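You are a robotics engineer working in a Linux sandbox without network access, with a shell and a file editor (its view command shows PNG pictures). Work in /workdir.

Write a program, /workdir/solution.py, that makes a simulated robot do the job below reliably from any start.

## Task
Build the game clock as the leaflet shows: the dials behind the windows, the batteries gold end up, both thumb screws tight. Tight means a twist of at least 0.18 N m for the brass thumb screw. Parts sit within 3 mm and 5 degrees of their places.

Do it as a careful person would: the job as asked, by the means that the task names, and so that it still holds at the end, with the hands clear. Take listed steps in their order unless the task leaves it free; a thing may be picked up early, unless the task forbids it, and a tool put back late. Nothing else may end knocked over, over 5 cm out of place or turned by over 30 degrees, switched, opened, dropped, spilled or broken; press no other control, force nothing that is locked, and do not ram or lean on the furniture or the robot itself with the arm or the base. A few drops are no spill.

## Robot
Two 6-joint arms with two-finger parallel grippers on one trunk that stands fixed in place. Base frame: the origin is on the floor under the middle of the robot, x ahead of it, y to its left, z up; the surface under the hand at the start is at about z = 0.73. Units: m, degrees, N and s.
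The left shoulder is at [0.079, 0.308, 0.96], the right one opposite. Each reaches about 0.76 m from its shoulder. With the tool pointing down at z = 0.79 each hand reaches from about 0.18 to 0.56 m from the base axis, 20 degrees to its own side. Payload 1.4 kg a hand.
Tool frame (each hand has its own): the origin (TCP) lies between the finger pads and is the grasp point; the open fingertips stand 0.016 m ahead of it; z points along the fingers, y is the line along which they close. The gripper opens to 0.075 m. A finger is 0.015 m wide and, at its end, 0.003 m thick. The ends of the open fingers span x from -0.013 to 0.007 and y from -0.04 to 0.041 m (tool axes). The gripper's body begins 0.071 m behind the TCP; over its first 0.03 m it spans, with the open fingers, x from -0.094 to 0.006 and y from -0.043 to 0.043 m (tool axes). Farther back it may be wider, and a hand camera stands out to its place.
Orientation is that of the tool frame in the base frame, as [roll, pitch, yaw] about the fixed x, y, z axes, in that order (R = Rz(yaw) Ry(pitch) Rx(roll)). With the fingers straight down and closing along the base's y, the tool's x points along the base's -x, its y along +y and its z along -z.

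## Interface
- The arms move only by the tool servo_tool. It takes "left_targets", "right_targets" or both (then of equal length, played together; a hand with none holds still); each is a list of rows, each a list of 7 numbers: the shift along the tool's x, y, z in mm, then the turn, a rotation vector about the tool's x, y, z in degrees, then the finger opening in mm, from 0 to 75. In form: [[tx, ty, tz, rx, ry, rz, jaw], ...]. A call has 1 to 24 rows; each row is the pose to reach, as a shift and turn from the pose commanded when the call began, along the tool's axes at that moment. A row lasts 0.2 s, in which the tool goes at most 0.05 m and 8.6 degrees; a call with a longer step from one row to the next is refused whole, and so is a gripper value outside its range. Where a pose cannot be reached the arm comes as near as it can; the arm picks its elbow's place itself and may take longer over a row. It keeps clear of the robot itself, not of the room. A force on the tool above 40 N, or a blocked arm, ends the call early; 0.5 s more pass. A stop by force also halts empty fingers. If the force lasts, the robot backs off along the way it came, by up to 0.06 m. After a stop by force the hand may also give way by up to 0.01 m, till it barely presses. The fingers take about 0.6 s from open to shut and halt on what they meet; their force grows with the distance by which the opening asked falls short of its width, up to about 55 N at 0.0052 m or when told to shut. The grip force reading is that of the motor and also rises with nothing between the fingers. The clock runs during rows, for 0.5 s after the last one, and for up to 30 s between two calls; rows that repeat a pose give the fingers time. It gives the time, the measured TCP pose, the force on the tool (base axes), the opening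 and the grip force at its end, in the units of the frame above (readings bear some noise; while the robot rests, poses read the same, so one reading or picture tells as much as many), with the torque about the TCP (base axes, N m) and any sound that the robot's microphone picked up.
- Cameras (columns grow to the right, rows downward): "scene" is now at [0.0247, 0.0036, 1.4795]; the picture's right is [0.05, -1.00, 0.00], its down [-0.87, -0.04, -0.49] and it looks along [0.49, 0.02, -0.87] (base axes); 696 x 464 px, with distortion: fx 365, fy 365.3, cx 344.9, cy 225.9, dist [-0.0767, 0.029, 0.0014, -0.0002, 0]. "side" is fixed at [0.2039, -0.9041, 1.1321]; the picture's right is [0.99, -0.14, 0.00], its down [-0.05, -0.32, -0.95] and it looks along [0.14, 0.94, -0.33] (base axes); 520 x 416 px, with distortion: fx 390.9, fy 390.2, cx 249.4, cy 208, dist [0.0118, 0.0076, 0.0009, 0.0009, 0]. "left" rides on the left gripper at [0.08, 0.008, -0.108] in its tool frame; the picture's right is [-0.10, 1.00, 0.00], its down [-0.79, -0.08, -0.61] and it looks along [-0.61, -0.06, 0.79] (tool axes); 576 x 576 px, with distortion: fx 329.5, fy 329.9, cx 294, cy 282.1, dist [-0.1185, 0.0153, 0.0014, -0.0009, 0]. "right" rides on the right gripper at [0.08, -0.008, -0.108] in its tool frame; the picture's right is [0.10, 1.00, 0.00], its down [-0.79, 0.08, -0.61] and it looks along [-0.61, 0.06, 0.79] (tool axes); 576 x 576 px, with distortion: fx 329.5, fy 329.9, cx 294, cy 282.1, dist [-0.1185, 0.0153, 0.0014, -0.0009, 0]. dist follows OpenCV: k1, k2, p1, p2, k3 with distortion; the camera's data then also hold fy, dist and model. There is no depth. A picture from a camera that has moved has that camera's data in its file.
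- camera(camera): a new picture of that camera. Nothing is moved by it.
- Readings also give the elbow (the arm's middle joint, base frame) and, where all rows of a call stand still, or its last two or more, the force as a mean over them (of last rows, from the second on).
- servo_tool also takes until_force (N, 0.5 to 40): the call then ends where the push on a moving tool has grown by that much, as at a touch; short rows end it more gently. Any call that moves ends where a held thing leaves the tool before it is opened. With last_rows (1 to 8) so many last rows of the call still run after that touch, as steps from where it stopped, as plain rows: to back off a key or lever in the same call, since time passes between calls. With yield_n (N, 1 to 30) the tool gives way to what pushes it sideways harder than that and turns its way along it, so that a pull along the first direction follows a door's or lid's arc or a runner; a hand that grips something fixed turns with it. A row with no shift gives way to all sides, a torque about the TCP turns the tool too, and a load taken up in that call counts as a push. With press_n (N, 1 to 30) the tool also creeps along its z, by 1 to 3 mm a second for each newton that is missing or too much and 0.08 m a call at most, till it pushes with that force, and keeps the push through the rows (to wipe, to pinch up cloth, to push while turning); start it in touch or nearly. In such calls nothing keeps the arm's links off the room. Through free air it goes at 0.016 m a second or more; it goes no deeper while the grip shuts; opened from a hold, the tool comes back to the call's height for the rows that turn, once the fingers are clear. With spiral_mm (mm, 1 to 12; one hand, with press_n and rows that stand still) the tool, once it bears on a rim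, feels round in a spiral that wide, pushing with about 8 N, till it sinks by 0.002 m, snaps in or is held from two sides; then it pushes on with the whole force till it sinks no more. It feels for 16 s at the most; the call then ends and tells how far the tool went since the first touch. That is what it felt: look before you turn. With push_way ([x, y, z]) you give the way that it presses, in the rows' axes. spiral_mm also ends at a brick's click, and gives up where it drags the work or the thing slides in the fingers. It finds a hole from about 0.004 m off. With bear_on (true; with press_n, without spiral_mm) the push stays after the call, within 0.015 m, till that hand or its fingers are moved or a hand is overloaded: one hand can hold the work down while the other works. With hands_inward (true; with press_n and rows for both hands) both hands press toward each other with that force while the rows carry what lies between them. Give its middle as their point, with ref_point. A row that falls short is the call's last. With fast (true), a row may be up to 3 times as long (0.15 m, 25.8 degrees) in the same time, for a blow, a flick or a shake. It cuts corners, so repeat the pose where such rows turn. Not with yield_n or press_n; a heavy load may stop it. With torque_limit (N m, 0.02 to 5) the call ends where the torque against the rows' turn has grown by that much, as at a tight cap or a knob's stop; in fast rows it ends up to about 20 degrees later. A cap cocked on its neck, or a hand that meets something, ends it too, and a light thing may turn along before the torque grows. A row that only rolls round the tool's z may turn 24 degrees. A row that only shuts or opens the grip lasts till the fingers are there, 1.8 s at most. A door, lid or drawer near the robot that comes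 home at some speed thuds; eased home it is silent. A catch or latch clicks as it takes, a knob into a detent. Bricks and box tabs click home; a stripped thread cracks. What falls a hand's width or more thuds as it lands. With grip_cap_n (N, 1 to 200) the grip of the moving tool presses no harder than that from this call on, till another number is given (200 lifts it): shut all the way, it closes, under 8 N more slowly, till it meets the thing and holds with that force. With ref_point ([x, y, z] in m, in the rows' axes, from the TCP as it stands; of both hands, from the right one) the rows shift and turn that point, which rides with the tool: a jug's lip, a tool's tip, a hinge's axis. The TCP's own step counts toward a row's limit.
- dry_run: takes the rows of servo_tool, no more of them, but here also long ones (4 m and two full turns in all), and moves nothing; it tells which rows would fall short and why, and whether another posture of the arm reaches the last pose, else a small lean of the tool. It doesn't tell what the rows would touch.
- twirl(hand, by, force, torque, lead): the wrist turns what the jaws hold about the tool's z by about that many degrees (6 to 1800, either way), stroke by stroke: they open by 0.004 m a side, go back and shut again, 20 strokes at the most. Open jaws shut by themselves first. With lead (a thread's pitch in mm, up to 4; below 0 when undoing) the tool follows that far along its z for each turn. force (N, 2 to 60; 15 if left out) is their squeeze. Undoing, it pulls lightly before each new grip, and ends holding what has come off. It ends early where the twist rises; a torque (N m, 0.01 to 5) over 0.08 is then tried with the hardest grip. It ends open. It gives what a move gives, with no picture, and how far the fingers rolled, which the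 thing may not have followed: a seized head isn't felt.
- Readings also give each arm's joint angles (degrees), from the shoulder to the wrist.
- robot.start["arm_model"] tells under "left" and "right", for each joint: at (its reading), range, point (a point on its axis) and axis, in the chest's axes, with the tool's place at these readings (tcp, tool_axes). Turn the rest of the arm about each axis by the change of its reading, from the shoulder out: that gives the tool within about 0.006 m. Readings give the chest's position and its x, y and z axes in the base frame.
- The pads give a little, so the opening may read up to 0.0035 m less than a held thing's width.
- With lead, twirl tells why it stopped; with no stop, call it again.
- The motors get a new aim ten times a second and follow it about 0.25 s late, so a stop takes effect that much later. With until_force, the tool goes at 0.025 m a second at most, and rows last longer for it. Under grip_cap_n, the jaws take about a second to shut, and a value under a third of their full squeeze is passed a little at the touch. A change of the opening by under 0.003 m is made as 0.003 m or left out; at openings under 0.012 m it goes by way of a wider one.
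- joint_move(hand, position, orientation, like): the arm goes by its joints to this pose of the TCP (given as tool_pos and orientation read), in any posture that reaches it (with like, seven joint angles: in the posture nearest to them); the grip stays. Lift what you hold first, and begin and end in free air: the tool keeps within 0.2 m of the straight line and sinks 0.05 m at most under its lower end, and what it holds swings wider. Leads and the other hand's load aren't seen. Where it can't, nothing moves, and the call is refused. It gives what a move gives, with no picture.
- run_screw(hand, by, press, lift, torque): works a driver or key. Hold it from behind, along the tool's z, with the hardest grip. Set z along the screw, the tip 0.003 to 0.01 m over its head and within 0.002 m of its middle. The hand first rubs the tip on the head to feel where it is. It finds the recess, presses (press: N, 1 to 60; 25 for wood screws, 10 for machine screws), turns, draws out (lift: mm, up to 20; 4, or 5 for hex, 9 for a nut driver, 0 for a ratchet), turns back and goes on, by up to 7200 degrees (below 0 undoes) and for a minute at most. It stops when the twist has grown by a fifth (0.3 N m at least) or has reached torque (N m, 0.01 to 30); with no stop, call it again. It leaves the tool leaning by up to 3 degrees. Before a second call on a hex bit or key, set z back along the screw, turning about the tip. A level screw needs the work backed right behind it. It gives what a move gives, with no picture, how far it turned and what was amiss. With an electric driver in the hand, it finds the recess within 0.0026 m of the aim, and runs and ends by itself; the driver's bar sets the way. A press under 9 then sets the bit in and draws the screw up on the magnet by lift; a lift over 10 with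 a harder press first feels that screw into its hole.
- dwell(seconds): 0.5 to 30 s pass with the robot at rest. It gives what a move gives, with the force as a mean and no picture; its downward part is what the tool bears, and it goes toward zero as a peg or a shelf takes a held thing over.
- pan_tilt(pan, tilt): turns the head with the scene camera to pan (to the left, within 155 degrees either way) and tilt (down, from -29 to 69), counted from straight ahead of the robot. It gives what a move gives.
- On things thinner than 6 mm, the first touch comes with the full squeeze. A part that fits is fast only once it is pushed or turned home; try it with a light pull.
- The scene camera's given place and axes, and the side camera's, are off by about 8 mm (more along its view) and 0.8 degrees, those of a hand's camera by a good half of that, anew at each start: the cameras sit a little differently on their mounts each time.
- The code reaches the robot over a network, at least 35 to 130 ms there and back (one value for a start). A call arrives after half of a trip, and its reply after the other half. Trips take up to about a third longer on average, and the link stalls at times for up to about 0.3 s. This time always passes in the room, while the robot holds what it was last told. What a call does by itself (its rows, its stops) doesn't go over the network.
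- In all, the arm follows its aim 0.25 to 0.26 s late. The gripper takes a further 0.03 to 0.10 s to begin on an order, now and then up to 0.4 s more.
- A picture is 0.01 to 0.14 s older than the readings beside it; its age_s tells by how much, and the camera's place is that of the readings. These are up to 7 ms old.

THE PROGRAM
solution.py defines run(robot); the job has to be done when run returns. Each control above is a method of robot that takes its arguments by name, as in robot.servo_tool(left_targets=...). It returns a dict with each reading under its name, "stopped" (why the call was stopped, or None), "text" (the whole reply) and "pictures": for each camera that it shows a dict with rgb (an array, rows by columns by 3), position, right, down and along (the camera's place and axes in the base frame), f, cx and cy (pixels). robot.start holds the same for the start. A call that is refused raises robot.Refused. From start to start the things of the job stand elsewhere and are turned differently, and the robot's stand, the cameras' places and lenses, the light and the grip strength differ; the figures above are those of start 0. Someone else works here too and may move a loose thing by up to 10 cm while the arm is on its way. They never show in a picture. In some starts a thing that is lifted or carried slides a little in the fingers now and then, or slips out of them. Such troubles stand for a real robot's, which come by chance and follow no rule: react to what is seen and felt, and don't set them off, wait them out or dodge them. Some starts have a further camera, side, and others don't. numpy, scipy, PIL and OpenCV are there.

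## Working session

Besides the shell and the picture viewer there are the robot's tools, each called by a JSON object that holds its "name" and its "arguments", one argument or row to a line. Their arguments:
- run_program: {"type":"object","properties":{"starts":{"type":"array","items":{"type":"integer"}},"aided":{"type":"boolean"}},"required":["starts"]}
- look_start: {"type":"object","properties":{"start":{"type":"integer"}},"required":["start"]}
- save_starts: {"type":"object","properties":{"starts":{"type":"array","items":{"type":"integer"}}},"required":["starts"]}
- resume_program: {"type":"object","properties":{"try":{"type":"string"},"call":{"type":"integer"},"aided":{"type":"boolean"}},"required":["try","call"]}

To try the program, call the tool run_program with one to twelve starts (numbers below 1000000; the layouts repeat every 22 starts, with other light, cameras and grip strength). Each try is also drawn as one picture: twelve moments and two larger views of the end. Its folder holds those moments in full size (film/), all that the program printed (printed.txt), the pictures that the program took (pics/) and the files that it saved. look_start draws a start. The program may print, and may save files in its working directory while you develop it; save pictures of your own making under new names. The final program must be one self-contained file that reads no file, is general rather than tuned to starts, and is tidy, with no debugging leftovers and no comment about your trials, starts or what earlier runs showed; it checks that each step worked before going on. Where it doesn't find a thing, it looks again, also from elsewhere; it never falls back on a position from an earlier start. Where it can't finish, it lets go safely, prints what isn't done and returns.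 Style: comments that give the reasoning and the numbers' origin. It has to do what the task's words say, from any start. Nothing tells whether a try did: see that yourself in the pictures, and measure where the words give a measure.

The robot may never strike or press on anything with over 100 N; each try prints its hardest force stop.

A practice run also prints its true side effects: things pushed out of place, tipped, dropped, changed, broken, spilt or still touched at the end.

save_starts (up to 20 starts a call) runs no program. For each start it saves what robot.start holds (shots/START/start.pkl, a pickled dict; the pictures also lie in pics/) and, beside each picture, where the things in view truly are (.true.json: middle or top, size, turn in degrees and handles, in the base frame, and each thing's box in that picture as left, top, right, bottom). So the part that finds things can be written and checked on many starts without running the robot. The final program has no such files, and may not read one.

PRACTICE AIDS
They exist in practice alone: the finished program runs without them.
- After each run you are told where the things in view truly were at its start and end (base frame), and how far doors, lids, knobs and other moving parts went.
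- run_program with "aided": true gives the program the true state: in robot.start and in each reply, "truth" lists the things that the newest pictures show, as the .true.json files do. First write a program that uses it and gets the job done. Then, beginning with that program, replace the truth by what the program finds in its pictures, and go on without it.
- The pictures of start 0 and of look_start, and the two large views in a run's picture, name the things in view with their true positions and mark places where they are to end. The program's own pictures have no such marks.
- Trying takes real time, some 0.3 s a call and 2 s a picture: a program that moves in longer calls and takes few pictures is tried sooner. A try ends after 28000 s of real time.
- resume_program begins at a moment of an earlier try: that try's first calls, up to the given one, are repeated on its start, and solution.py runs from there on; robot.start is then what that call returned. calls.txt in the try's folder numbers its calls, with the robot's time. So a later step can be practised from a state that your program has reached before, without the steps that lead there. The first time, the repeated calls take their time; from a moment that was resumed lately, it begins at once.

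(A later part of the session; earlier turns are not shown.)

```bash
cd /workdir; wc -l src/*.py; cat runs/036_start115/log.txt | cut -c1-220 | head -220
```

```text
    35 src/00_head.py
    75 src/10_geometry.py
    56 src/20_kinematics.py
   138 src/30_shapes.py
   115 src/35_parts.py
   344 src/40_vision.py
   115 src/45_arm.py
   450 src/50_world.py
    52 src/55_ground.py
   304 src/60_motion.py
   102 src/65_looking.py
   111 src/70_grips.py
   315 src/75_planning.py
   324 src/80_handling.py
   351 src/85_job.py
  2887 total
  anchor [-2.3, 1.4, -1.0, -0.0, -0.1, 0.4]
  anchor [-1.9, -1.5, -2.6, 0.7, -0.5, 0.2]
  anchor [0.5, -1.8, -1.2, 0.0, -0.1, 0.1]
  anchor [1.8, 0.9, 1.6, -0.1, 0.1, -0.0]
  anchor [1.6, -1.5, 0.3, 0.1, 0.1, -0.0]
  anchor [-7.7, 4.0, -5.2, -0.7, -1.5, -0.5]
  anchor [-1.8, 1.5, 1.8, -0.0, -0.0, -0.0]
  anchor [-0.6, 2.2, -0.4, -0.2, -0.1, 0.1]
  anchor [2.8, -0.7, 1.8, 0.3, 0.1, 0.3]
  anchor [-2.0, -1.1, -2.0, 0.2, -0.4, -0.0]
  anchor [-2.4, 0.1, -0.0, -0.0, 0.0, 0.2]
  anchor [2.2, 0.4, 1.3, -0.1, 0.3, -0.1]
  anchor [0.1, 2.1, 1.1, -0.0, -0.0, 0.1]
   movement 4 [410. 590. 768.] yaw -4 tilt 0
   rocker 4 [376. 252. 736.] yaw 139 tilt 90
   battery 4 [478. 261. 755.] yaw 35 tilt 0
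   case 4 [532. 117. 783.] yaw 104 tilt 0
   holder 4 [385. 415. 741.] yaw 89 tilt 0
   screw 4 [332. 393. 739.] yaw 138 tilt 67
   top 4 [ 746. -134.  744.] yaw -88 tilt 0
   pane holder 3 [598. 355. 740.] yaw 87 tilt 0
   pane 2 [597. 355. 778.] yaw 87 tilt 1
   holder 2 [ 424. -173.  741.] yaw -89 tilt 0
   screw 2 [ 379. -159.  738.] yaw -145 tilt 67
   white plunger 2 [366. -25. 749.] yaw 17 tilt 0
== finding the case | call 161 look 42 t 334 cpu 60
facing 25.1
== choosing its place | call 161 look 42 t 334 cpu 60
  anchor [-1.3, -0.1, 1.8, 0.1, -0.0, 0.1]
  anchor [-1.0, 0.1, 2.4, -0.1, 0.0, -0.0]
shove top right [ 745. -129.  744.] by [20. 35.  0.] tilt 40
  anchor [1.9, -0.4, 3.9, 0.2, 0.2, 0.1]
== choosing its place | call 216 look 55 t 459 cpu 76
  anchor [2.2, -0.9, 2.9, 0.1, 0.1, -0.0]
shove top right [ 745. -130.  744.] by [20. 35.  0.] tilt 40
== choosing its place | call 229 look 59 t 483 cpu 79
  anchor [2.2, -2.1, -1.2, 0.3, 0.3, 0.0]
shove top right [ 745. -131.  744.] by [20. 35.  0.] tilt 40
== choosing its place | call 242 look 63 t 508 cpu 83
shove top right [ 745. -130.  744.] by [28. 28.  0.] tilt 40
== choosing its place | call 256 look 67 t 534 cpu 86
site (array([0.38, 0.12]), -90, []) [32.7 30.8 67. ]
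== moving the case | call 263 look 69 t 548 cpu 105
case left cost 2.3 0 tilt 20/20 skew 0 t 443.4
  anchor [3.8, -1.6, -4.2, 0.5, 0.2, 0.3]
  look 0 False False [0.0, -0.0, 0.0, -0.0, -0.0, 0.0]
Trouble: the case is not where it was.
== choosing its place | call 272 look 71 t 584 cpu 107
site (array([0.34, 0.2 ]), 90, ['rocker']) [35.  34.3 53.9]
== moving the case | call 291 look 76 t 626 cpu 125
rocker left cost 5.5 None tilt 0/0 skew 0 t 620.7
  look 0 True False [-0.2, 0.1, 0.0, -0.0, 0.0, 0.2]
  look 1 True False [-0.3, 0.1, -0.0, 0.0, 0.0, 0.2]
  look 2 True False [-0.3, 0.1, 0.0, 0.0, 0.0, 0.3]
  miss [0.6, -1.3, -0.2, 0.1, 0.1, 0.0]
  width 10.9 of 12.2, 52 N
  hold True False case False [0.7, -0.3, -0.6, 0.0, -0.3, -0.3]
  hold True False case False [-0.1, 0.1, -0.0, -0.0, -0.2, 0.1]
  down [1.6, 1.8, 1.9, -0.0, 0.0, 0.1]
  put True [-3.0, 0.7, -0.1, 0.0, 0.1, 0.3]
== moving the case | call 315 look 82 t 682 cpu 130
case left cost 0.0 0 tilt 30/30 skew 0 t 681.5
  look 0 True False [0.2, -0.1, -0.1, 0.0, -0.0, 0.0]
  look 1 True False [0.3, -0.3, -0.1, 0.0, -0.1, 0.1]
  look 2 True False [0.3, -0.3, -0.1, 0.0, -0.1, 0.1]
  miss [2.0, 0.1, 0.8, -0.1, 0.3, -0.0]
  miss [0.2, -0.5, 0.6, 0.0, 0.2, 0.1]
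  width 12.0 of 12.0, 52 N
  hold True False case True [-0.2, 0.5, -0.6, 0.2, 0.1, 0.2]
  hold True False case True [0.0, 0.0, -0.0, 0.0, -0.0, -0.0]
  down [0.6, -0.8, -1.3, 0.2, 0.0, 0.1]
  put True [0.4, -0.6, 0.3, -0.0, -0.2, 0.0]
== the pane (part 1) | call 340 look 88 t 722 cpu 134
pane left cost 2.7 0 tilt 20/20 skew 11 t 722.0
  anchor [0.5, 0.3, -2.0, -0.1, 0.0, 0.0]
  look 0 False False [0.2, -0.1, 0.0, -0.0, 0.0, -0.0]
  look 1 False False [1.3, 5.2, 0.6, -0.0, 0.0, 0.0]
  look 2 True False [2.5, 6.0, 1.1, 0.3, -0.1, -0.0]
  miss [-0.3, 1.3, 2.7, -0.2, 0.0, -0.2]
  miss [0.5, -1.4, -0.5, 0.1, -0.0, 0.0]
  width 2.1 of 3.0, 52 N
Trouble: the left arm was stopped: stopped in row 11 (left hand): the force on the tool passed its limit at 40 N (the readings are from after the stop); the commanded pose is now the measured one.
== the pane (part 1) | call 356 look 91 t 750 cpu 138
pane left cost 1.4 0 tilt 20/20 skew 0 t 749.8
  anchor [-0.3, 2.0, 2.0, -0.3, 0.1, -0.0]
  hold True False case True [-1.1, 0.0, 0.3, -0.0, 0.5, -0.0]
  hold True False case True [-0.2, -0.0, 0.2, 0.0, 0.2, -0.0]
  peck 0 mouth 92.0 drop 20.5 [-1.6, -2.0, 88.3, -0.4, 0.7, 0.1]
  peck 1 mouth 92.0 drop 20.5 [-3.2, -3.4, 87.0, -0.7, 1.0, 0.0]
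  peck 2 mouth 92.0 drop 20.5 [1.8, 0.1, 86.2, -0.1, 0.1, 0.2]
  hold True False case True [-0.2, -0.0, 0.2, 0.0, 0.2, 0.1]
  peck 3 mouth 92.0 drop 20.5 [0.6, 0.1, 86.7, -0.1, 0.0, 0.2]
  peck 4 mouth 92.0 drop 20.5 [0.8, -0.3, 86.5, -0.3, -0.1, 0.0]
  peck 5 mouth 92.0 drop 20.5 [0.6, 0.1, 86.4, -0.3, -0.0, -0.1]
  peck 6 mouth 92.0 drop 20.5 [-0.0, 0.6, 86.3, -0.2, -0.1, -0.1]
  hold True False case True [0.1, -0.0, 0.2, 0.0, 0.1, 0.0]
  peck 7 mouth 92.0 drop 20.5 [-0.2, 1.0, 86.7, -0.2, -0.0, -0.0]
  peck 8 mouth 92.0 drop 20.5 [-1.5, -0.6, 78.9, -0.0, 0.2, -0.0]
  peck 9 mouth 92.0 drop 20.5 [-1.6, -0.0, 62.1, 0.1, 0.2, -0.0]
  peck 10 mouth 92.0 drop 20.5 [-2.1, -0.1, 45.9, 0.2, 0.4, 0.0]
  peck 11 mouth 92.0 drop 20.5 [-1.6, -0.1, 32.6, 0.2, 0.3, 0.0]
  peck 12 mouth 92.0 drop 20.5 [-2.5, -0.3, 22.7, 0.1, 0.5, 0.1]
  peck 13 mouth 92.0 drop 20.5 [-2.7, -0.1, 22.2, 0.1, 0.5, -0.0]
  peck 14 mouth 92.0 drop 20.5 [-1.1, -0.7, 21.7, 0.1, 0.5, 0.2]
  hold True False case True [-0.1, -0.0, 0.3, 0.0, 0.3, -0.0]
  depth [-2.2, -0.3, 21.9, 0.1, 0.8, -0.0]
  seated True False 3 [0.1, 0.0, 0.4, 0.0, 0.2, 0.1]
== the movement (part 2) | call 383 look 97 t 804 cpu 144
movement left cost 0.8 0 tilt 0/0 skew 0 t 804.5
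  look 0 True False [-0.1, 0.1, -0.0, 0.0, 0.0, -0.0]
  look 1 True False [-0.2, 0.2, -0.1, -0.0, -0.0, 0.0]
  look 2 True False [-0.2, 0.2, -0.1, -0.0, 0.0, -0.0]
  miss [-2.0, -1.0, 0.4, 0.0, -0.0, 0.2]
  miss [-0.1, 0.7, -3.4, -0.0, -0.1, -0.0]
  miss [1.9, -0.1, 0.5, -0.4, 0.0, 0.0]
  width 9.1 of 9.8, 52 N
  hold True False case False [-0.6, -0.2, 0.6, -0.1, 0.3, -0.0]
  hold True False case True [0.4, 0.0, -0.4, 0.1, -0.3, -0.1]
  hold False False case True [-0.0, -0.0, 0.0, 0.0, 0.0, -0.0]
  peck 0 mouth 58.0 drop 0.0 [1.1, -1.5, 52.3, -0.0, -0.2, 0.1]
  peck 1 mouth 58.0 drop 0.0 [0.6, -0.5, 38.4, -0.0, -0.1, 0.3]
  peck 2 mouth 58.0 drop 0.0 [-0.2, 0.1, 23.6, -0.1, -0.1, -0.0]
  peck 3 mouth 58.0 drop 0.0 [-1.3, 0.4, 8.5, -0.2, -0.1, -0.3]
  peck 4 mouth 58.0 drop 0.0 [-0.1, -0.1, -1.1, -0.1, -0.0, -0.2]
  hold True False case True [0.5, -0.1, -0.1, -0.0, -0.5, -0.1]
  depth [1.1, -0.1, -0.7, -0.1, -0.7, -0.2]
  seated True False 3 [0.0, -0.4, 0.4, -0.4, -0.3, -0.2]
== the movement (part 3) | call 417 look 105 t 860 cpu 149
movement right cost 2.1 0 tilt 40/40 skew 0 t 646.8
  anchor [1.3, 0.2, -1.6, -0.0, -0.0, -0.1]
  look 0 True False [0.0, -0.1, 0.0, -0.1, 0.0, -0.1]
  anchor [2.0, -2.0, 1.3, 0.2, 0.2, -0.3]
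  look 1 True False [0.0, -0.2, 0.0, -0.1, 0.1, -0.1]
  look 2 True False [0.0, -0.2, 0.1, -0.1, 0.1, -0.1]
  miss [0.4, -0.7, -0.8, 0.2, -0.0, -0.2]
  width 8.8 of 9.8, 52 N
  hold True False case False [1.5, 0.1, 0.1, 0.0, -0.2, -0.2]
  hold True False case False [-0.2, 0.1, -0.3, 0.1, 0.3, -0.1]
  anchor [-1.8, -1.2, -1.0, 0.1, -0.2, -0.1]
  hold True False case False [0.2, 0.0, 0.0, 0.0, -0.0, 0.0]
  hold True False case False [0.0, -0.0, -0.0, -0.0, 0.0, 0.0]
Trouble: the case is not where it was.
== finding the case | call 448 look 113 t 918 cpu 160
== the movement (part 3) | call 451 look 114 t 923 cpu 161
movement right cost 3.6 0 tilt 18/40 skew 0 t 912.9
  hold True False case False [-0.1, 0.1, -0.1, 0.1, 0.1, -0.0]
  anchor [-1.9, -0.3, -0.5, 0.0, -0.2, -0.1]
  hold True False case False [0.2, 0.0, 0.0, 0.0, -0.1, 0.0]
  hold True False case False [-0.0, -0.0, -0.0, -0.0, 0.0, 0.0]
  anchor [4.1, 0.2, 1.9, -0.2, 0.6, 0.3]
  hold True False case False [-0.2, 0.1, -0.1, 0.1, 0.1, -0.0]
  peck 0 mouth 58.0 drop 0.0 [14.2, -6.5, 90.0, -1.8, -4.1, 0.2]
  peck 1 mouth 58.0 drop 0.0 [1.6, -0.0, 88.9, -0.4, -0.5, 0.2]
  hold True False case False [-0.5, 0.1, -0.0, 0.1, 0.5, -0.0]
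  peck 2 mouth 58.0 drop 0.0 [2.1, 0.1, 89.5, -0.3, -0.8, 0.0]
  peck 3 mouth 58.0 drop 0.0 [-0.5, 0.4, 89.0, -0.2, -0.6, 0.2]
  peck 4 mouth 58.0 drop 0.0 [-1.5, 0.3, 88.8, -0.3, -0.5, -0.3]
  peck 5 mouth 58.0 drop 0.0 [-2.1, 0.6, 89.8, -0.2, -0.1, -0.4]
  hold True False case False [-0.2, 0.1, 0.0, 0.1, 0.2, -0.0]
  peck 6 mouth 58.0 drop 0.0 [-0.0, 2.0, 89.0, -0.0, -0.5, 0.1]
  peck 7 mouth 58.0 drop 0.0 [-0.2, -1.3, 89.1, -0.3, -0.5, 0.3]
  peck 8 mouth 58.0 drop 0.0 [1.5, -2.5, 89.2, -0.5, -0.8, 0.0]
  peck 9 mouth 58.0 drop 0.0 [-0.5, 1.5, 89.0, -0.4, -0.4, 0.2]
  hold True False case False [-0.2, 0.0, 0.0, 0.0, 0.1, 0.0]
  peck 10 mouth 58.0 drop 0.0 [-0.8, -2.4, 89.1, -0.3, -0.4, -0.4]
  peck 11 mouth 58.0 drop 0.0 [2.0, 0.7, 89.3, -0.4, -0.7, -0.8]
  peck 12 mouth 58.0 drop 0.0 [-0.3, -0.8, 89.3, -0.5, -0.8, -0.1]
  peck 13 mouth 58.0 drop 0.0 [-0.7, 2.6, 90.7, -0.0, -0.1, 0.4]
  hold True False case False [-0.1, 0.0, 0.0, 0.0, 0.1, 0.0]
  peck 14 mouth 58.0 drop 0.0 [-0.3, 0.9, 89.5, -0.2, -0.4, 0.4]
  peck 15 mouth 58.0 drop 0.0 [1.1, -1.3, 89.5, -0.2, -0.8, 0.5]
  peck 16 mouth 58.0 drop 0.0 [1.5, -0.5, 89.7, -0.4, -0.6, -0.2]
  peck 17 mouth 58.0 drop 0.0 [-3.1, 0.2, 89.2, -0.3, -0.5, -0.8]
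  hold True False case False [-0.0, 0.0, -0.0, 0.0, 0.0, 0.0]
  peck 18 mouth 58.0 drop 0.0 [0.6, -1.3, 89.3, -0.3, -0.6, -0.5]
  peck 19 mouth 58.0 drop 0.0 [1.8, 2.1, 89.3, -0.4, -0.8, 0.3]
  peck 20 mouth 58.0 drop 0.0 [-2.3, 1.3, 88.9, 0.2, -0.4, 0.8]
  peck 21 mouth 58.0 drop 0.0 [0.6, 0.7, 89.1, -0.1, -0.1, 0.6]
  hold True False case False [-0.1, 0.0, 0.0, 0.0, 0.1, 0.0]
  peck 22 mouth 58.0 drop 0.0 [-0.5, -0.3, 89.1, -0.4, -0.7, -0.2]
  peck 23 mouth 58.0 drop 0.0 [-3.4, -2.1, 88.9, 0.1, 0.2, -0.9]
  peck 24 mouth 58.0 drop 0.0 [1.4, 0.2, 89.3, -0.3, -0.5, -0.9]
  peck 25 mouth 58.0 drop 0.0 [-0.7, -0.1, 89.0, -0.2, -0.6, 0.2]
  hold True False case False [-0.0, 0.0, -0.0, 0.0, 0.0, 0.0]
  peck 26 mouth 58.0 drop 0.0 [2.0, 0.0, 89.3, -0.2, -0.6, 0.5]
  peck 27 mouth 58.0 drop 0.0 [0.7, 0.9, 89.3, -0.4, -0.8, 0.7]
  peck 28 mouth 58.0 drop 0.0 [-1.0, -2.7, 89.4, -0.3, -0.4, 0.1]
  peck 29 mouth 58.0 drop 0.0 [1.5, -0.5, 89.6, -0.4, -0.7, -0.8]
  hold True False case False [-0.1, 0.0, 0.0, 0.0, 0.1, -0.0]
  peck 30 mouth 58.0 drop 0.0 [-1.5, 1.4, 89.3, -0.3, -0.6, -0.8]
  peck 31 mouth 58.0 drop 0.0 [2.3, -0.6, 88.5, -0.2, -0.7, 0.1]
  peck 32 mouth 58.0 drop 0.0 [1.0, 2.9, 89.0, -0.4, -0.9, 0.6]
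  peck 33 mouth 58.0 drop 0.0 [-0.8, -0.8, 88.8, -0.2, -0.9, 1.0]
  hold True False case False [-0.3, -0.0, 0.0, 0.0, 0.2, -0.0]
  peck 34 mouth 58.0 drop 0.0 [3.2, -1.2, 89.6, -0.5, -0.7, 0.4]
  peck 35 mouth 58.0 drop 0.0 [-1.8, 1.9, 89.3, -0.3, -0.6, -0.2]
  peck 36 mouth 58.0 drop 0.0 [-1.3, -3.8, 88.8, -0.2, -0.3, -1.0]
  peck 37 mouth 58.0 drop 0.0 [0.1, -0.7, 89.1, -0.4, -0.4, -1.1]
  hold True False case False [-0.2, 0.0, -0.0, 0.0, 0.1, -0.0]
  peck 38 mouth 58.0 drop 0.0 [-3.2, -0.3, 89.0, -0.5, -0.7, 0.2]
  peck 39 mouth 58.0 drop 0.0 [4.3, 1.1, 89.6, -0.2, -1.1, 1.1]
Trouble: the movement does not go in.
== the movement (part 3) | call 525 look 129 t 1064 cpu 175
movement right cost 5.0 0 tilt 16/40 skew 0 t 1059.3
  anchor [2.7, 0.1, 2.2, -0.1, 0.2, 0.1]
  hold True False case False [-0.0, -0.0, -0.0, -0.0, -0.0, 0.0]
  hold True False case False [0.1, -0.1, 0.0, -0.1, -0.0, 0.0]
  hold True False case False [-0.1, -0.1, 0.0, -0.1, 0.1, 0.0]
  hold True False case False [-0.1, 0.1, -0.1, 0.0, -0.0, -0.0]
  peck 0 mouth 58.0 drop 0.0 [16.0, -7.8, 90.4, -2.1, -4.6, 0.3]
  peck 1 mouth 58.0 drop 0.0 [0.4, -1.9, 89.4, -0.4, -0.6, -0.1]
  hold True False case False [-0.5, 0.1, -0.0, 0.1, 0.4, -0.0]
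  peck 2 mouth 58.0 drop 0.0 [-0.7, 1.1, 88.9, -0.2, -0.5, -0.0]
  peck 3 mouth 58.0 drop 0.0 [1.2, 0.8, 88.9, -0.2, -0.7, -0.1]
  peck 4 mouth 58.0 drop 0.0 [1.3, -1.1, 89.0, -0.5, -0.8, -0.1]
  peck 5 mouth 58.0 drop 0.0 [-0.1, 1.3, 88.3, -0.2, -0.4, -0.1]
  hold True False case False [-0.2, 0.0, 0.0, 0.0, 0.1, -0.0]
  peck 6 mouth 58.0 drop 0.0 [0.4, 1.4, 89.6, -0.5, -0.9, -0.1]
  peck 7 mouth 58.0 drop 0.0 [-2.0, -0.0, 89.0, -0.1, -0.5, 0.2]
  peck 8 mouth 58.0 drop 0.0 [-2.6, 2.3, 88.8, 0.0, 0.2, 0.5]
```

```bash
cd /workdir; cat src/85_job.py
```

```text
# ------------------------------------------------------------------------------------ job

class Builder:
    """Goes through the leaflet, one move at a time, and picks itself up when one goes wrong."""
    PATIENCE = 12  # moves, good or bad, that one step of the leaflet may take

    def __init__(self, robot):
        self.world = World(robot.start)
        self.hands = [Hand(robot, self.world, arm) for arm in self.world.arms]
        self.scout, self.planner = Scout(self.world, self.hands), Planner(self.world, self.hands)
        self.seats = self.planner.seats
        self.active = self.hands[0]  # the hand that moved last
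        self.site = None  # where the case is to go, and the parts that are in the way there
        self.placed = False  # the case stands where it can be worked on
        self.shoves = 4  # how often a part may still be shoved before its turn
        self.closed = 0  # the number of seats that are shut in, the top's included

    def use(self, hand):
        """Gives the table to one hand."""
        self.active = next(other for other in self.hands if other is not hand)
        self.active.park()
        self.active = hand
        return hand

    def todo(self):
        return [seat for seat in self.seats[self.closed:] if seat.thing is None]

    def loose(self):
        seated = [seat.thing for seat in self.seats]
        return [t for t in self.world.things if t.kind in PINCHES and t.kind != "case" and t not in seated]

    # -- finding things

    def missing(self, seats):
        """The kinds of which fewer have been seen twice than these seats need."""
        kinds = [seat.kind for seat in seats]
        known = [t.kind for t in self.loose() if (t.parent if t.kind == "pane" and not t.root() else t).belief > 1]
        cases = [self.world.case] if self.world.case else self.world.named("case")
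        return {kind for kind in kinds if known.count(kind) < kinds.count(kind)} | \
            (set() if any(case.belief > 1 for case in cases) else {"case"})

    def survey(self):
        """Looks over the table with both hands in turn, until all parts are known and a further
        picture would add less than about 250 square cm."""
        for hand in self.hands:
            hand.grip(0)
            hand.look()
        gains = [np.inf]
        for turns in range(10):
            hand = self.use(self.hands[turns % 2])
            gains += [self.scout.sweep(hand) for _ in range(4)]
            if turns and not self.missing(self.seats) and max(gains[-5], gains[-1]) < 45:
                break

    def nearest_hand(self, point):
        return min(self.hands, key=lambda hand: norm(hand.arm.base[:3, 3] - point)
                   - 0.1 * (hand is self.active) + (hand.held() is not None))

    def inspect(self, thing, **options):
        """Looks at a thing from elsewhere, with the hand that is nearer. Tells if it showed."""
        return self.scout.inspect(self.use(self.nearest_hand(thing.middle())), thing, **options)

    def seek(self, seats):
        """Looks for what these seats lack: again at all that was seen but once, and over the
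        table, beginning where it has been forgotten. Tells whether all is found."""
        world, checked, sweeps = self.world, [], 0
        while (missing := self.missing(seats)) and sweeps < 18:
            world.astray = missing - {"case", "pane"}
            glimpsed = [t for t in world.children(None)
                        if t.belief == 1 and t.kind.removesuffix(" holder") in missing and t not in checked]
            if glimpsed and len(checked) < 8:
                checked.append(glimpsed[0])
                self.inspect(glimpsed[0])
                continue
            # The hands take turns of three pictures. After one turn each, all is looked at anew.
            if sweeps == 6:
                self.scout.covered[:], self.scout.lure = 0, 1.0
            self.scout.sweep(self.use(self.hands[self.hands.index(self.active) - (sweeps % 3 == 0 < sweeps)]))
            sweeps += 1
        world.astray = set()
        return not missing

    def find(self, seats):
        if not self.seek(seats):
            raise Trouble("not found: " + ", ".join(self.missing(seats)))

    def choose_case(self):
        """Settles which thing is the case, and makes sure which side its windows are on."""
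        self.find([])
        case = self.world.named("case")[0]
        for _ in range(4):
            if case.facing < 3 and case in self.world.things:
                self.inspect(case)
        say("facing %.1f" % case.facing)  # DEV
        if case not in self.world.things or case.facing < 1:
            raise Trouble("the case's windows can't be made out")
        self.world.case = case

    # -- moving things

    def carry(self, thing, plan, seat=None):
        """Makes the next move of a plan (cost, Move). Tells whether that reached the goal."""
        cost, move = plan
        if not np.isfinite(cost):
            raise Trouble(f"there is no way to bring the {thing.kind} to its place", thing)
        say(thing.kind, move.hand.arm.name, "cost %.1f" % cost, move.end, "tilt %.0f/%.0f" % tuple(angle_between(np.array([move.start @ move.tool, move.goal @ move.tool])[:, :3, 2], -Z) / DEG), "skew %.0f" % (norm(gap(move.tool, move.approach)[3:]) / DEG), "t", move.hand.reply["time_s"])  # DEV
        self.use(move.hand)
        carry = Carry(self.world, move, thing)
        if not thing.root():
            try:
                carry.pick()
            except Trouble:
                thing.failures.append(move.start @ move.approach)
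                raise
        if seat and move.end is not None:
            try:
                carry.insert(seat)
            except Trouble:
                seat.failures.append(move)
                move.hand.balks += 1
                raise
        else:
            carry.put()
        self.world.excused = []
        return move.end is not None

    def set_down(self, thing):
        """Puts what a hand holds on the table, wherever there is room."""
        anywhere = np.zeros((1, 2, len(self.planner.grips[thing.kind].tool)))
        self.carry(thing, self.planner.plan(thing, thing.pose()[None], anywhere, aside=True))

    def shove(self, thing, gone=()):
        """Pushes a stuck part elsewhere, where it has to be found anew. Tells if there is a way."""
        if not (plan := self.planner.shove(thing, gone)):
            return False
        hand, start, end = plan
        say("shove", thing.kind, hand.arm.name, np.round(thing.middle() / MM), "by", np.round((end - start)[:3, 3] / MM), "tilt %.0f" % (angle_between(start[:3, 2], -Z) / DEG))  # DEV
        before = thing.middle()
        self.use(hand).grip(0)
        hand.travel(hand.arm.angles(shifted(start, RISE * Z)))
        hand.look()
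        if thing not in self.world.things or norm(thing.middle() - before) > 8 * MM:
            raise Trouble(f"the {thing.kind} is not where it was", thing)
        start, end = shifted(np.array([start, end]), thing.middle() - before)
        hand.glide(start, 3 * MM, free=False)
        self.world.forget(thing)
        self.scout.forget(end[:3, 3], 0.12)
        hand.glide(end, 3 * MM, free=False)
        hand.glide(shifted(end, 0.15 * (start - end)[:3, 3] + RISE * Z), free=False)
        hand.look()
        return True

    def choose_site(self):
        """The case mostly stands too far out for the hands to work in it. Parts that are stuck
        for good are freed first, while there is still room round them."""
        self.seek(self.todo())
        gone = [self.world.case] + self.loose()
        for thing in self.loose():
            if self.shoves and thing.belief > 1 and self.planner.stuck(thing, gone):
                self.shoves -= 1
                if self.shove(thing, gone):
                    return
        self.site = self.planner.site(self.world.case, self.todo(), self.loose())
        self.placed = self.site is None
        say("site", self.site and (np.round(self.site[0][:2, 3], 3), round(np.arctan2(self.site[0][1, 0], self.site[0][0, 0]) / DEG), [t.kind for t in self.site[1]]), np.round(self.planner.dev, 1))  # DEV

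    def move_case(self):
        """Makes one move toward that. After trouble, the site is chosen anew."""
        case, planner, (site, blockers) = self.world.case, self.planner, self.site
        self.site = None
        if blockers:
            thing = blockers[0]
            seat = next(seat for seat in self.seats if seat.kind == thing.kind)
            if thing in self.world.things:
                self.carry(thing, planner.plan(thing, *planner.puts(thing, seat, site), [(case.shape, site)], True))
            self.site = site, blockers[1:]
        else:
            self.placed = self.carry(case, planner.plan(case, *planner.picks(case, site)))
            self.site = None if self.placed else (site, [])

    def install(self, seat):
        """Makes one move toward filling a seat."""
        self.find([seat])
        things = [t for t in self.loose() if t.kind == seat.kind]
        things = [t for t in things if t.root()] or things
        for thing in things:
            if not thing.root() and norm(seat.misfit(self.world.case, thing)[:3]) < 4 * MM:
                seat.thing = thing
                return self.confirm(seat)
        plans = [self.planner.topple(t) if t.kind == "rocker" and abs(t.pose()[2, 2]) < 0.5 else
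                 self.planner.plan(t, *self.planner.puts(t, seat, self.world.case.pose())) for t in things]
        best = np.argmin([plan[0] + 3 * (t.belief < 2) for t, plan in zip(things, plans)])
        if not np.isfinite(plans[best][0]):
            if any(self.planner.stuck(thing) and self.shove(thing) for thing in things):
                return
            for thing in things:
                thing.failures.clear()
            # It may be the case's place that stands in the way.
            self.placed = self.closed > 0
        if self.carry(things[best], plans[best], seat):
            self.confirm(seat)

    def confirm(self, seat):
        """Looks whether a part sits in its seat; if not, it is a loose part again.

        The hand felt it go in, so it takes pictures from two sides to say otherwise; and two
        to outweigh one that does.
        """
        world, thing, against, good = self.world, seat.thing, 0, 0
        for n in range(4):
            seat.fill(world, thing)
            if n:
                self.inspect(thing, distance=0.17)
            else:
                self.active.look()
            say("  seated", thing.seen == world.pictures, thing.hidden, thing.belief, seat.misfit(world.case, thing))  # DEV
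            holds = seat.holds(world.case, thing)
            against, good = against + (not holds), good + (holds and thing.seen == world.pictures)
            if good > against or not against and (n or thing.hidden):
                break
            if against == 2:
                seat.thing = None
                world.attach(thing, None)
                world.sought.add(seat.kind)
                raise Trouble(f"the {thing.kind} is not in its seat", thing)
        thing.play, thing.belief = None, 4
        if all(other.kind != seat.kind for other in self.todo()):
            world.sought.discard(seat.kind)
            for spare in [t for t in self.loose() if t.kind == seat.kind]:
                world.forget(spare)
        if seat.kind == "top":
            self.close_case(seat)

    def close_case(self, seat):
        """From here on the case and its top are one thing, and nothing inside shows."""
        world, case = self.world, self.world.case
        for thing in world.children(case):
            world.forget(thing)
        case.kind, case.shape = "closed case", SHAPES["closed case"]
        world.sought = world.sought - {"case"} | {"closed case"}
        self.closed = self.seats.index(seat) + 1

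    def tighten(self, seat):
        hand, tool, poses = self.planner.stroke(seat.thing)
        say("twirl", hand.arm.name, "tilt %.0f" % (angle_between(tool[:3, 2], -Z) / DEG), "stroke", 15 * len(poses) - 15, "t", hand.reply["time_s"])  # DEV
        Twirl(self.world, seat, self.use(hand), tool, poses).run()

    # -- when something goes wrong

    def recover(self, suspect):
        """Backs off, and finds out where the suspected thing, or one that fell, is now."""
        world, hand = self.world, self.active
        world.excused, world.astray = [], set()
        if hand.lost_hold():
            suspect, hand.load = hand.held(), 0
            print(f"The {suspect.kind} was dropped.")
            self.scout.forget(suspect.middle(), 0.25)
            if suspect is world.case:
                world.reset(suspect, pose(suspect.pose()[:3, :3], (*suspect.pose()[:2, 3], TABLE)), spread(10, 3))
                suspect.belief = 1
            else:
                world.forget(suspect)
        if not hand.held() and hand.arm.width > hand.jaw + 2 * MM:
            hand.grip(hand.arm.width + NARROW)
        if hand.arm.tool()[2, 3] < TABLE + 0.2:
            hand.rise(0.07)
        if suspect is not None and not suspect.root():
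            self.scout.forget(suspect.middle(), 0.15)
            if suspect.kind == "pane" and suspect in world.things:
                suspect = suspect.parent
            before = suspect.pose()
            for _ in range(2):
                if suspect not in world.things or self.inspect(suspect):
                    if norm(gap(before, suspect.pose())[:3]) < 4 * MM:
                        world.excused = [suspect] + world.children(suspect)
                    break
            else:
                suspect.belief = min(suspect.belief, 1) - 1
                if suspect.parent is None and suspect is not world.case:
                    world.forget(suspect)

    # -- the whole job

    def next_step(self):
        """The name of the first step that is still to do, and a function that makes one move of it."""
        world = self.world
        if world.case is None:
            return "finding the case", self.choose_case
        todo, held = self.todo(), self.active.held()
        # A part that will not go in may sit otherwise in the fingers than it seems to.
        if held and (not (self.placed and todo and held.kind == todo[0].kind)
                     or self.active.balks > 1 and held.kind != "pane"):
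            return f"putting down the {held.kind}", lambda: self.set_down(held)
        if world.case.belief < 2:
            return "finding the case", lambda: self.find([])
        for seat in self.seats[self.closed:]:
            if seat.thing and seat.thing.belief <= 0 and not held and seat.twist < Twirl.NEEDED:
                return f"checking the {seat.kind}", lambda: self.confirm(seat)
        if not self.placed:
            return ("moving the case", self.move_case) if self.site else ("choosing its place", self.choose_site)
        if todo:
            return f"the {todo[0].kind} (part {self.seats.index(todo[0]) + 1})", lambda: self.install(todo[0])
        for seat in self.seats[-2:]:
            if seat.twist < Twirl.NEEDED:
                return f"tightening screw {self.seats.index(seat) - 8}", lambda: self.tighten(seat)
        return None, None

    def build(self):
        tries = {}
        while (step := self.next_step())[0]:
            name, move = step
            tries[name] = tries.get(name, 0) + 1
            if tries[name] > self.PATIENCE:
                print(f"Giving up on {name}.")
                return
            self.mark(name)  # DEV
            self.attempt(move)

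    def attempt(self, move):
        """Makes a move; after trouble it recovers, and from trouble in that as well."""
        for _ in range(3):
            try:
                return move()
            except (Trouble, ValueError, LookupError) as trouble:
                # Numbers that make no sense come from a wrong belief too; a fresh look mends both.
                print(f"Trouble: {trouble}.")
                if not isinstance(trouble, Trouble): __import__("traceback").print_exc(file=__import__("sys").stdout); print("CRASH")  # DEV
                move = lambda suspect=getattr(trouble, "thing", None): self.recover(suspect)

    def finish(self):
        """Puts down what is held, takes the hands clear and says how things stand."""
        for hand in self.hands:
            if hand.held():
                self.attempt(lambda: self.set_down(hand.held()))
        for hand in sorted(self.hands, key=lambda hand: hand is not self.active):
            self.active = hand
            self.attempt(hand.park)
        undone = [f"the {seat.kind} is not in" for seat in self.todo()]
        undone += ["a screw is not tight" for seat in self.seats[-2:] if seat.thing and seat.twist < Twirl.NEEDED]
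        twists = " and ".join(f"{seat.twist:.2f}" for seat in self.seats[-2:])
        print("Not done: " + "; ".join(undone) if undone else f"The clock is built; its screws took {twists} N m.")

    def mark(self, *a):  # DEV
        pass  # DEV


def run(robot):
    builder = Builder(robot)
    builder.attempt(builder.survey)
    builder.build()
    builder.finish()
```

```bash
cd /workdir; grep -v "^  peck\|^  anchor\|^  miss" runs/036_start115/log.txt | cut -c1-200 | sed -n 105,330p
```

```text
  hold True False case False [-0.3, -0.0, 0.0, 0.0, 0.2, -0.0]
  hold True False case False [-0.2, 0.0, -0.0, 0.0, 0.1, -0.0]
Trouble: the movement does not go in.
== the movement (part 3) | call 525 look 129 t 1064 cpu 175
movement right cost 5.0 0 tilt 16/40 skew 0 t 1059.3
  hold True False case False [-0.0, -0.0, -0.0, -0.0, -0.0, 0.0]
  hold True False case False [0.1, -0.1, 0.0, -0.1, -0.0, 0.0]
  hold True False case False [-0.1, -0.1, 0.0, -0.1, 0.1, 0.0]
  hold True False case False [-0.1, 0.1, -0.1, 0.0, -0.0, -0.0]
  hold True False case False [-0.5, 0.1, -0.0, 0.1, 0.4, -0.0]
  hold True False case False [-0.2, 0.0, 0.0, 0.0, 0.1, -0.0]
  hold True False case False [-0.1, -0.0, 0.0, 0.0, 0.1, 0.0]
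  hold True False case False [-0.0, 0.0, -0.0, 0.0, 0.0, 0.0]
  hold True False case False [-0.0, 0.0, 0.0, 0.0, 0.1, 0.0]
  hold True False case False [-0.1, -0.0, -0.0, 0.0, 0.1, 0.0]
  hold True False case False [-0.1, -0.0, 0.0, 0.0, 0.1, 0.0]
  hold True False case False [-0.1, 0.0, -0.0, 0.0, 0.1, -0.0]
  hold True False case False [-0.1, -0.0, -0.0, -0.0, 0.1, 0.0]
  hold True False case False [-0.1, 0.0, -0.0, 0.0, 0.1, -0.0]
Trouble: the movement does not go in.
== the movement (part 3) | call 599 look 144 t 1204 cpu 187
movement right cost 4.9 None tilt 15/40 skew 0 t 1198.7
  hold True False case False [-0.3, -0.2, 0.3, -0.2, 0.3, 0.0]
  down [1.2, -2.6, -0.7, 0.6, 0.2, -0.4]
  put True [-2.3, -2.7, -0.0, 0.1, 0.1, -1.1]
== the movement (part 3) | call 609 look 146 t 1225 cpu 191
movement left cost 0.0 0 tilt 0/0 skew 0 t 1210.6
Trouble: the left arm did not get where it was sent.
== the movement (part 3) | call 617 look 146 t 1244 cpu 191
movement left cost 0.4 0 tilt 10/10 skew 0 t 1244.0
  look 0 False False [0.0, 0.0, -0.0, 0.0, -0.0, 0.0]
Trouble: the movement is not where it was.
== the movement (part 3) | call 625 look 148 t 1258 cpu 193
movement left cost 0.0 0 tilt 0/0 skew 0 t 1278.2
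Trouble: the left arm did not get where it was sent.
== the movement (part 3) | call 651 look 153 t 1313 cpu 199
movement left cost 0.4 0 tilt 10/10 skew 0 t 1312.8
  look 0 False False [-0.0, -0.0, 0.0, 0.0, 0.0, 0.0]
Trouble: the movement is not where it was.
== the movement (part 3) | call 656 look 154 t 1323 cpu 201
movement left cost 0.0 0 tilt 0/0 skew 0 t 1344.4
Trouble: the left arm did not get where it was sent.
== the movement (part 3) | call 680 look 159 t 1370 cpu 206
movement left cost 0.4 0 tilt 10/10 skew 0 t 1370.0
  look 0 False False [-0.0, -0.0, 0.0, 0.0, 0.0, 0.0]
Trouble: the movement is not where it was.
== the movement (part 3) | call 685 look 160 t 1380 cpu 207
movement left cost 0.0 0 tilt 0/0 skew 0 t 1397.2
  look 0 True False [-0.0, 0.1, 0.0, 0.0, -0.0, 0.0]
  look 1 True False [-0.1, 0.2, 0.1, 0.0, -0.0, 0.0]
  look 2 True False [0.1, 0.1, 0.1, 0.0, -0.0, -0.0]
  width 13.1 of 13.8, 52 N
  hold True False case False [0.1, -1.7, -1.0, 0.1, -0.1, -0.0]
  hold False False case True [-0.0, -0.0, -0.0, -0.0, 0.0, -0.0]
Trouble: the case has moved, or the movement in the fingers.
== the movement (part 3) | call 714 look 169 t 1422 cpu 214
movement left cost 1.4 0 tilt 0/0 skew 0 t 1422.4
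  hold True False case True [-0.0, 0.1, -0.1, 0.2, 0.0, -0.0]
  hold True False case True [0.0, 0.4, 0.1, 0.3, 0.0, 0.0]
  hold False True case True [-0.0, -0.0, -0.0, 0.0, -0.0, -0.0]
  depth [-0.3, -1.1, -1.8, -0.1, -0.0, -0.1]
  seated False False 2 [0.0, 0.0, 0.0, 0.0, 0.0, -0.0]
  seated True False 3 [0.2, -0.5, -0.1, 0.7, -0.6, 0.1]
== the rocker (part 4) | call 732 look 174 t 1451 cpu 217
rocker left cost 0.6 0 tilt 0/0 skew 0 t 1451.1
  look 0 True False [-8.1, -4.3, -0.0, -0.0, -0.0, -0.1]
Trouble: the rocker lies otherwise than it seemed.
== the rocker (part 4) | call 737 look 175 t 1462 cpu 218
rocker left cost 1.1 0 tilt 10/10 skew 0 t 1461.5
  look 0 True False [-1.2, -1.0, 0.1, 0.0, -0.0, 0.0]
  look 1 True False [0.3, -0.2, -0.2, 0.0, -0.0, 0.0]
  look 2 True False [0.5, 0.3, -0.3, 0.0, -0.1, 0.0]
  width 10.9 of 12.2, 52 N
  hold True False case False [1.3, -0.1, -0.2, 0.0, 1.3, -0.4]
  hold True False case True [0.1, 0.0, 0.3, 0.0, -0.1, -0.0]
  hold True False case True [-0.0, 0.0, 0.1, 0.0, 0.1, -0.0]
  hold True False case True [-0.0, 0.0, -0.1, 0.0, 0.1, -0.0]
  depth [-0.4, -0.4, -0.3, 0.3, -0.0, -0.1]
  seated True False 3 [-0.5, -0.3, -0.9, 0.0, 0.6, -0.2]
== the battery (part 5) | call 763 look 183 t 1497 cpu 221
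battery left cost 0.2 18 tilt 10/10 skew 0 t 1496.8
  look 0 False False [0.0, 0.0, -0.0, -0.0, -0.0, 0.0]
Trouble: the battery is not where it was.
== the battery (part 5) | call 769 look 184 t 1512 cpu 224
battery left cost 0.2 18 tilt 10/10 skew 0 t 1512.1
  look 0 True False [0.1, -0.1, -0.0, -0.0, 0.0, 0.0]
  look 1 True False [-0.0, -0.2, -0.1, -0.0, -0.0, 0.0]
  look 2 True False [0.0, -1.1, -0.1, -0.0, 0.0, 0.0]
  width 12.5 of 13.6, 51 N
  hold True False case False [-0.0, -0.2, 0.6, -0.2, -0.3, -0.0]
  hold True False case True [-0.2, -0.0, 0.1, 0.0, 0.1, -0.0]
  hold True False case True [-0.5, -0.0, 0.3, -0.0, 0.3, 0.0]
  hold False True case True [-0.0, -0.0, -0.0, -0.0, 0.0, 0.0]
  depth [0.2, 0.9, 3.4, 0.0, -0.0, 0.0]
  seated True True 3 [0.1, -0.0, 0.1, 0.1, 0.2, 0.0]
== the battery (part 6) | call 793 look 192 t 1552 cpu 229
battery right cost 2.0 20 tilt 40/40 skew 0 t 1360.0
  look 0 True False [-34.9, 32.2, 29.5, 0.0, 0.2, -0.0]
Trouble: the battery lies otherwise than it seemed.
== the battery (part 6) | call 800 look 193 t 1566 cpu 230
battery right cost 2.0 20 tilt 40/40 skew 0 t 1565.9
  look 0 True False [-0.1, 0.0, 0.1, -0.0, 0.0, 0.0]
  look 1 True False [-0.5, 0.1, 0.4, -0.0, -0.1, 0.0]
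  look 2 True False [-0.5, -0.0, 0.5, -0.0, -0.1, 0.0]
  width 12.3 of 13.6, 52 N
  hold True False case False [0.0, 0.3, 0.0, 0.5, -0.9, -0.0]
  hold True False case True [-0.5, -0.1, 0.2, -0.0, 0.1, -0.0]
Trouble: the case has moved, or the battery in the fingers.
== the battery (part 6) | call 819 look 198 t 1595 cpu 233
battery right cost 4.2 None tilt 39/40 skew 0 t 1595.3
  hold True False case False [0.2, -0.1, 0.0, -0.1, -0.3, 0.0]
  down [-0.9, 1.6, -0.0, -0.4, -0.6, 0.2]
  put True [2.5, 0.9, -0.0, -0.1, -0.1, -0.0]
== the battery (part 6) | call 827 look 200 t 1611 cpu 237
battery left cost 0.2 18 tilt 10/10 skew 0 t 1557.6
  look 0 True False [17.7, -47.0, -3.2, -0.0, 0.1, 0.0]
Trouble: the battery lies otherwise than it seemed.
== the battery (part 6) | call 835 look 201 t 1630 cpu 238
battery left cost 0.2 18 tilt 10/10 skew 0 t 1629.6
  look 0 True False [1.5, -0.7, -0.3, -0.0, -0.0, 0.0]
  look 1 True False [2.2, -1.4, -0.4, 0.2, 0.1, -0.0]
  look 2 True False [2.2, -1.4, -0.4, 0.2, 0.1, -0.0]
  width 12.3 of 13.6, 52 N
  hold True False case False [0.1, 0.3, 0.1, 0.4, -0.5, 0.0]
  hold True False case True [-0.1, -0.0, 0.1, -0.0, 0.1, 0.0]
Trouble: the case has moved, or the battery in the fingers.
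== the battery (part 6) | call 856 look 206 t 1662 cpu 240
battery left cost 1.4 19 tilt 10/10 skew 0 t 1661.7
  hold True False case True [-0.2, 0.0, 0.2, -0.0, 0.1, -0.0]
  hold True False case True [-0.5, -0.0, 0.4, -0.1, 0.4, -0.0]
  hold True True case True [-0.3, -0.0, -0.0, -0.0, 0.5, -0.0]
  depth [-0.5, 0.8, 20.7, 0.4, 0.1, 0.0]
  seated True True 3 [-0.0, 0.0, 0.0, 0.1, -0.1, 0.0]
== the top (part 7) | call 867 look 210 t 1678 cpu 244
top right cost 5.7 None tilt 40/40 skew 0 t 1617.9
  look 0 True False [-38.5, 26.6, 32.5, -1.5, 0.1, -1.9]
Trouble: the top lies otherwise than it seemed.
== the top (part 7) | call 874 look 211 t 1693 cpu 245
shove top right [ 746. -131.  745.] by [28. 28.  0.] tilt 40
== the top (part 7) | call 882 look 213 t 1707 cpu 246
shove top right [ 746. -131.  745.] by [28. 28.  0.] tilt 40
== the top (part 7) | call 896 look 217 t 1736 cpu 248
shove top right [ 746. -131.  745.] by [28. 28.  0.] tilt 40
== the top (part 7) | call 910 look 221 t 1766 cpu 251
shove top right [ 746. -131.  745.] by [35. 20.  0.] tilt 40
== the top (part 7) | call 924 look 225 t 1796 cpu 253
shove top right [ 746. -130.  744.] by [35. 20.  0.] tilt 40
== the top (part 7) | call 937 look 229 t 1819 cpu 256
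shove top right [ 746. -131.  745.] by [28. 28.  0.] tilt 40
== the top (part 7) | call 951 look 233 t 1849 cpu 258
shove top right [ 745. -130.  745.] by [35. 20.  0.] tilt 40
== the top (part 7) | call 964 look 237 t 1871 cpu 260
shove top right [ 746. -130.  744.] by [28. 28.  0.] tilt 40
== the top (part 7) | call 977 look 241 t 1893 cpu 263
shove top right [ 746. -131.  745.] by [35. 20.  0.] tilt 40
== the top (part 7) | call 990 look 245 t 1915 cpu 265
shove top right [ 745. -130.  745.] by [35. 20.  0.] tilt 40
== the top (part 7) | call 1003 look 249 t 1938 cpu 267
shove top right [ 746. -130.  745.] by [28. 28.  0.] tilt 40
Giving up on the top (part 7).
Not done: the top is not in; the black plunger is not in; the white plunger is not in; the screw is not in; the screw is not in
== end | call 1019 look 253 t 1683 cpu 270
```

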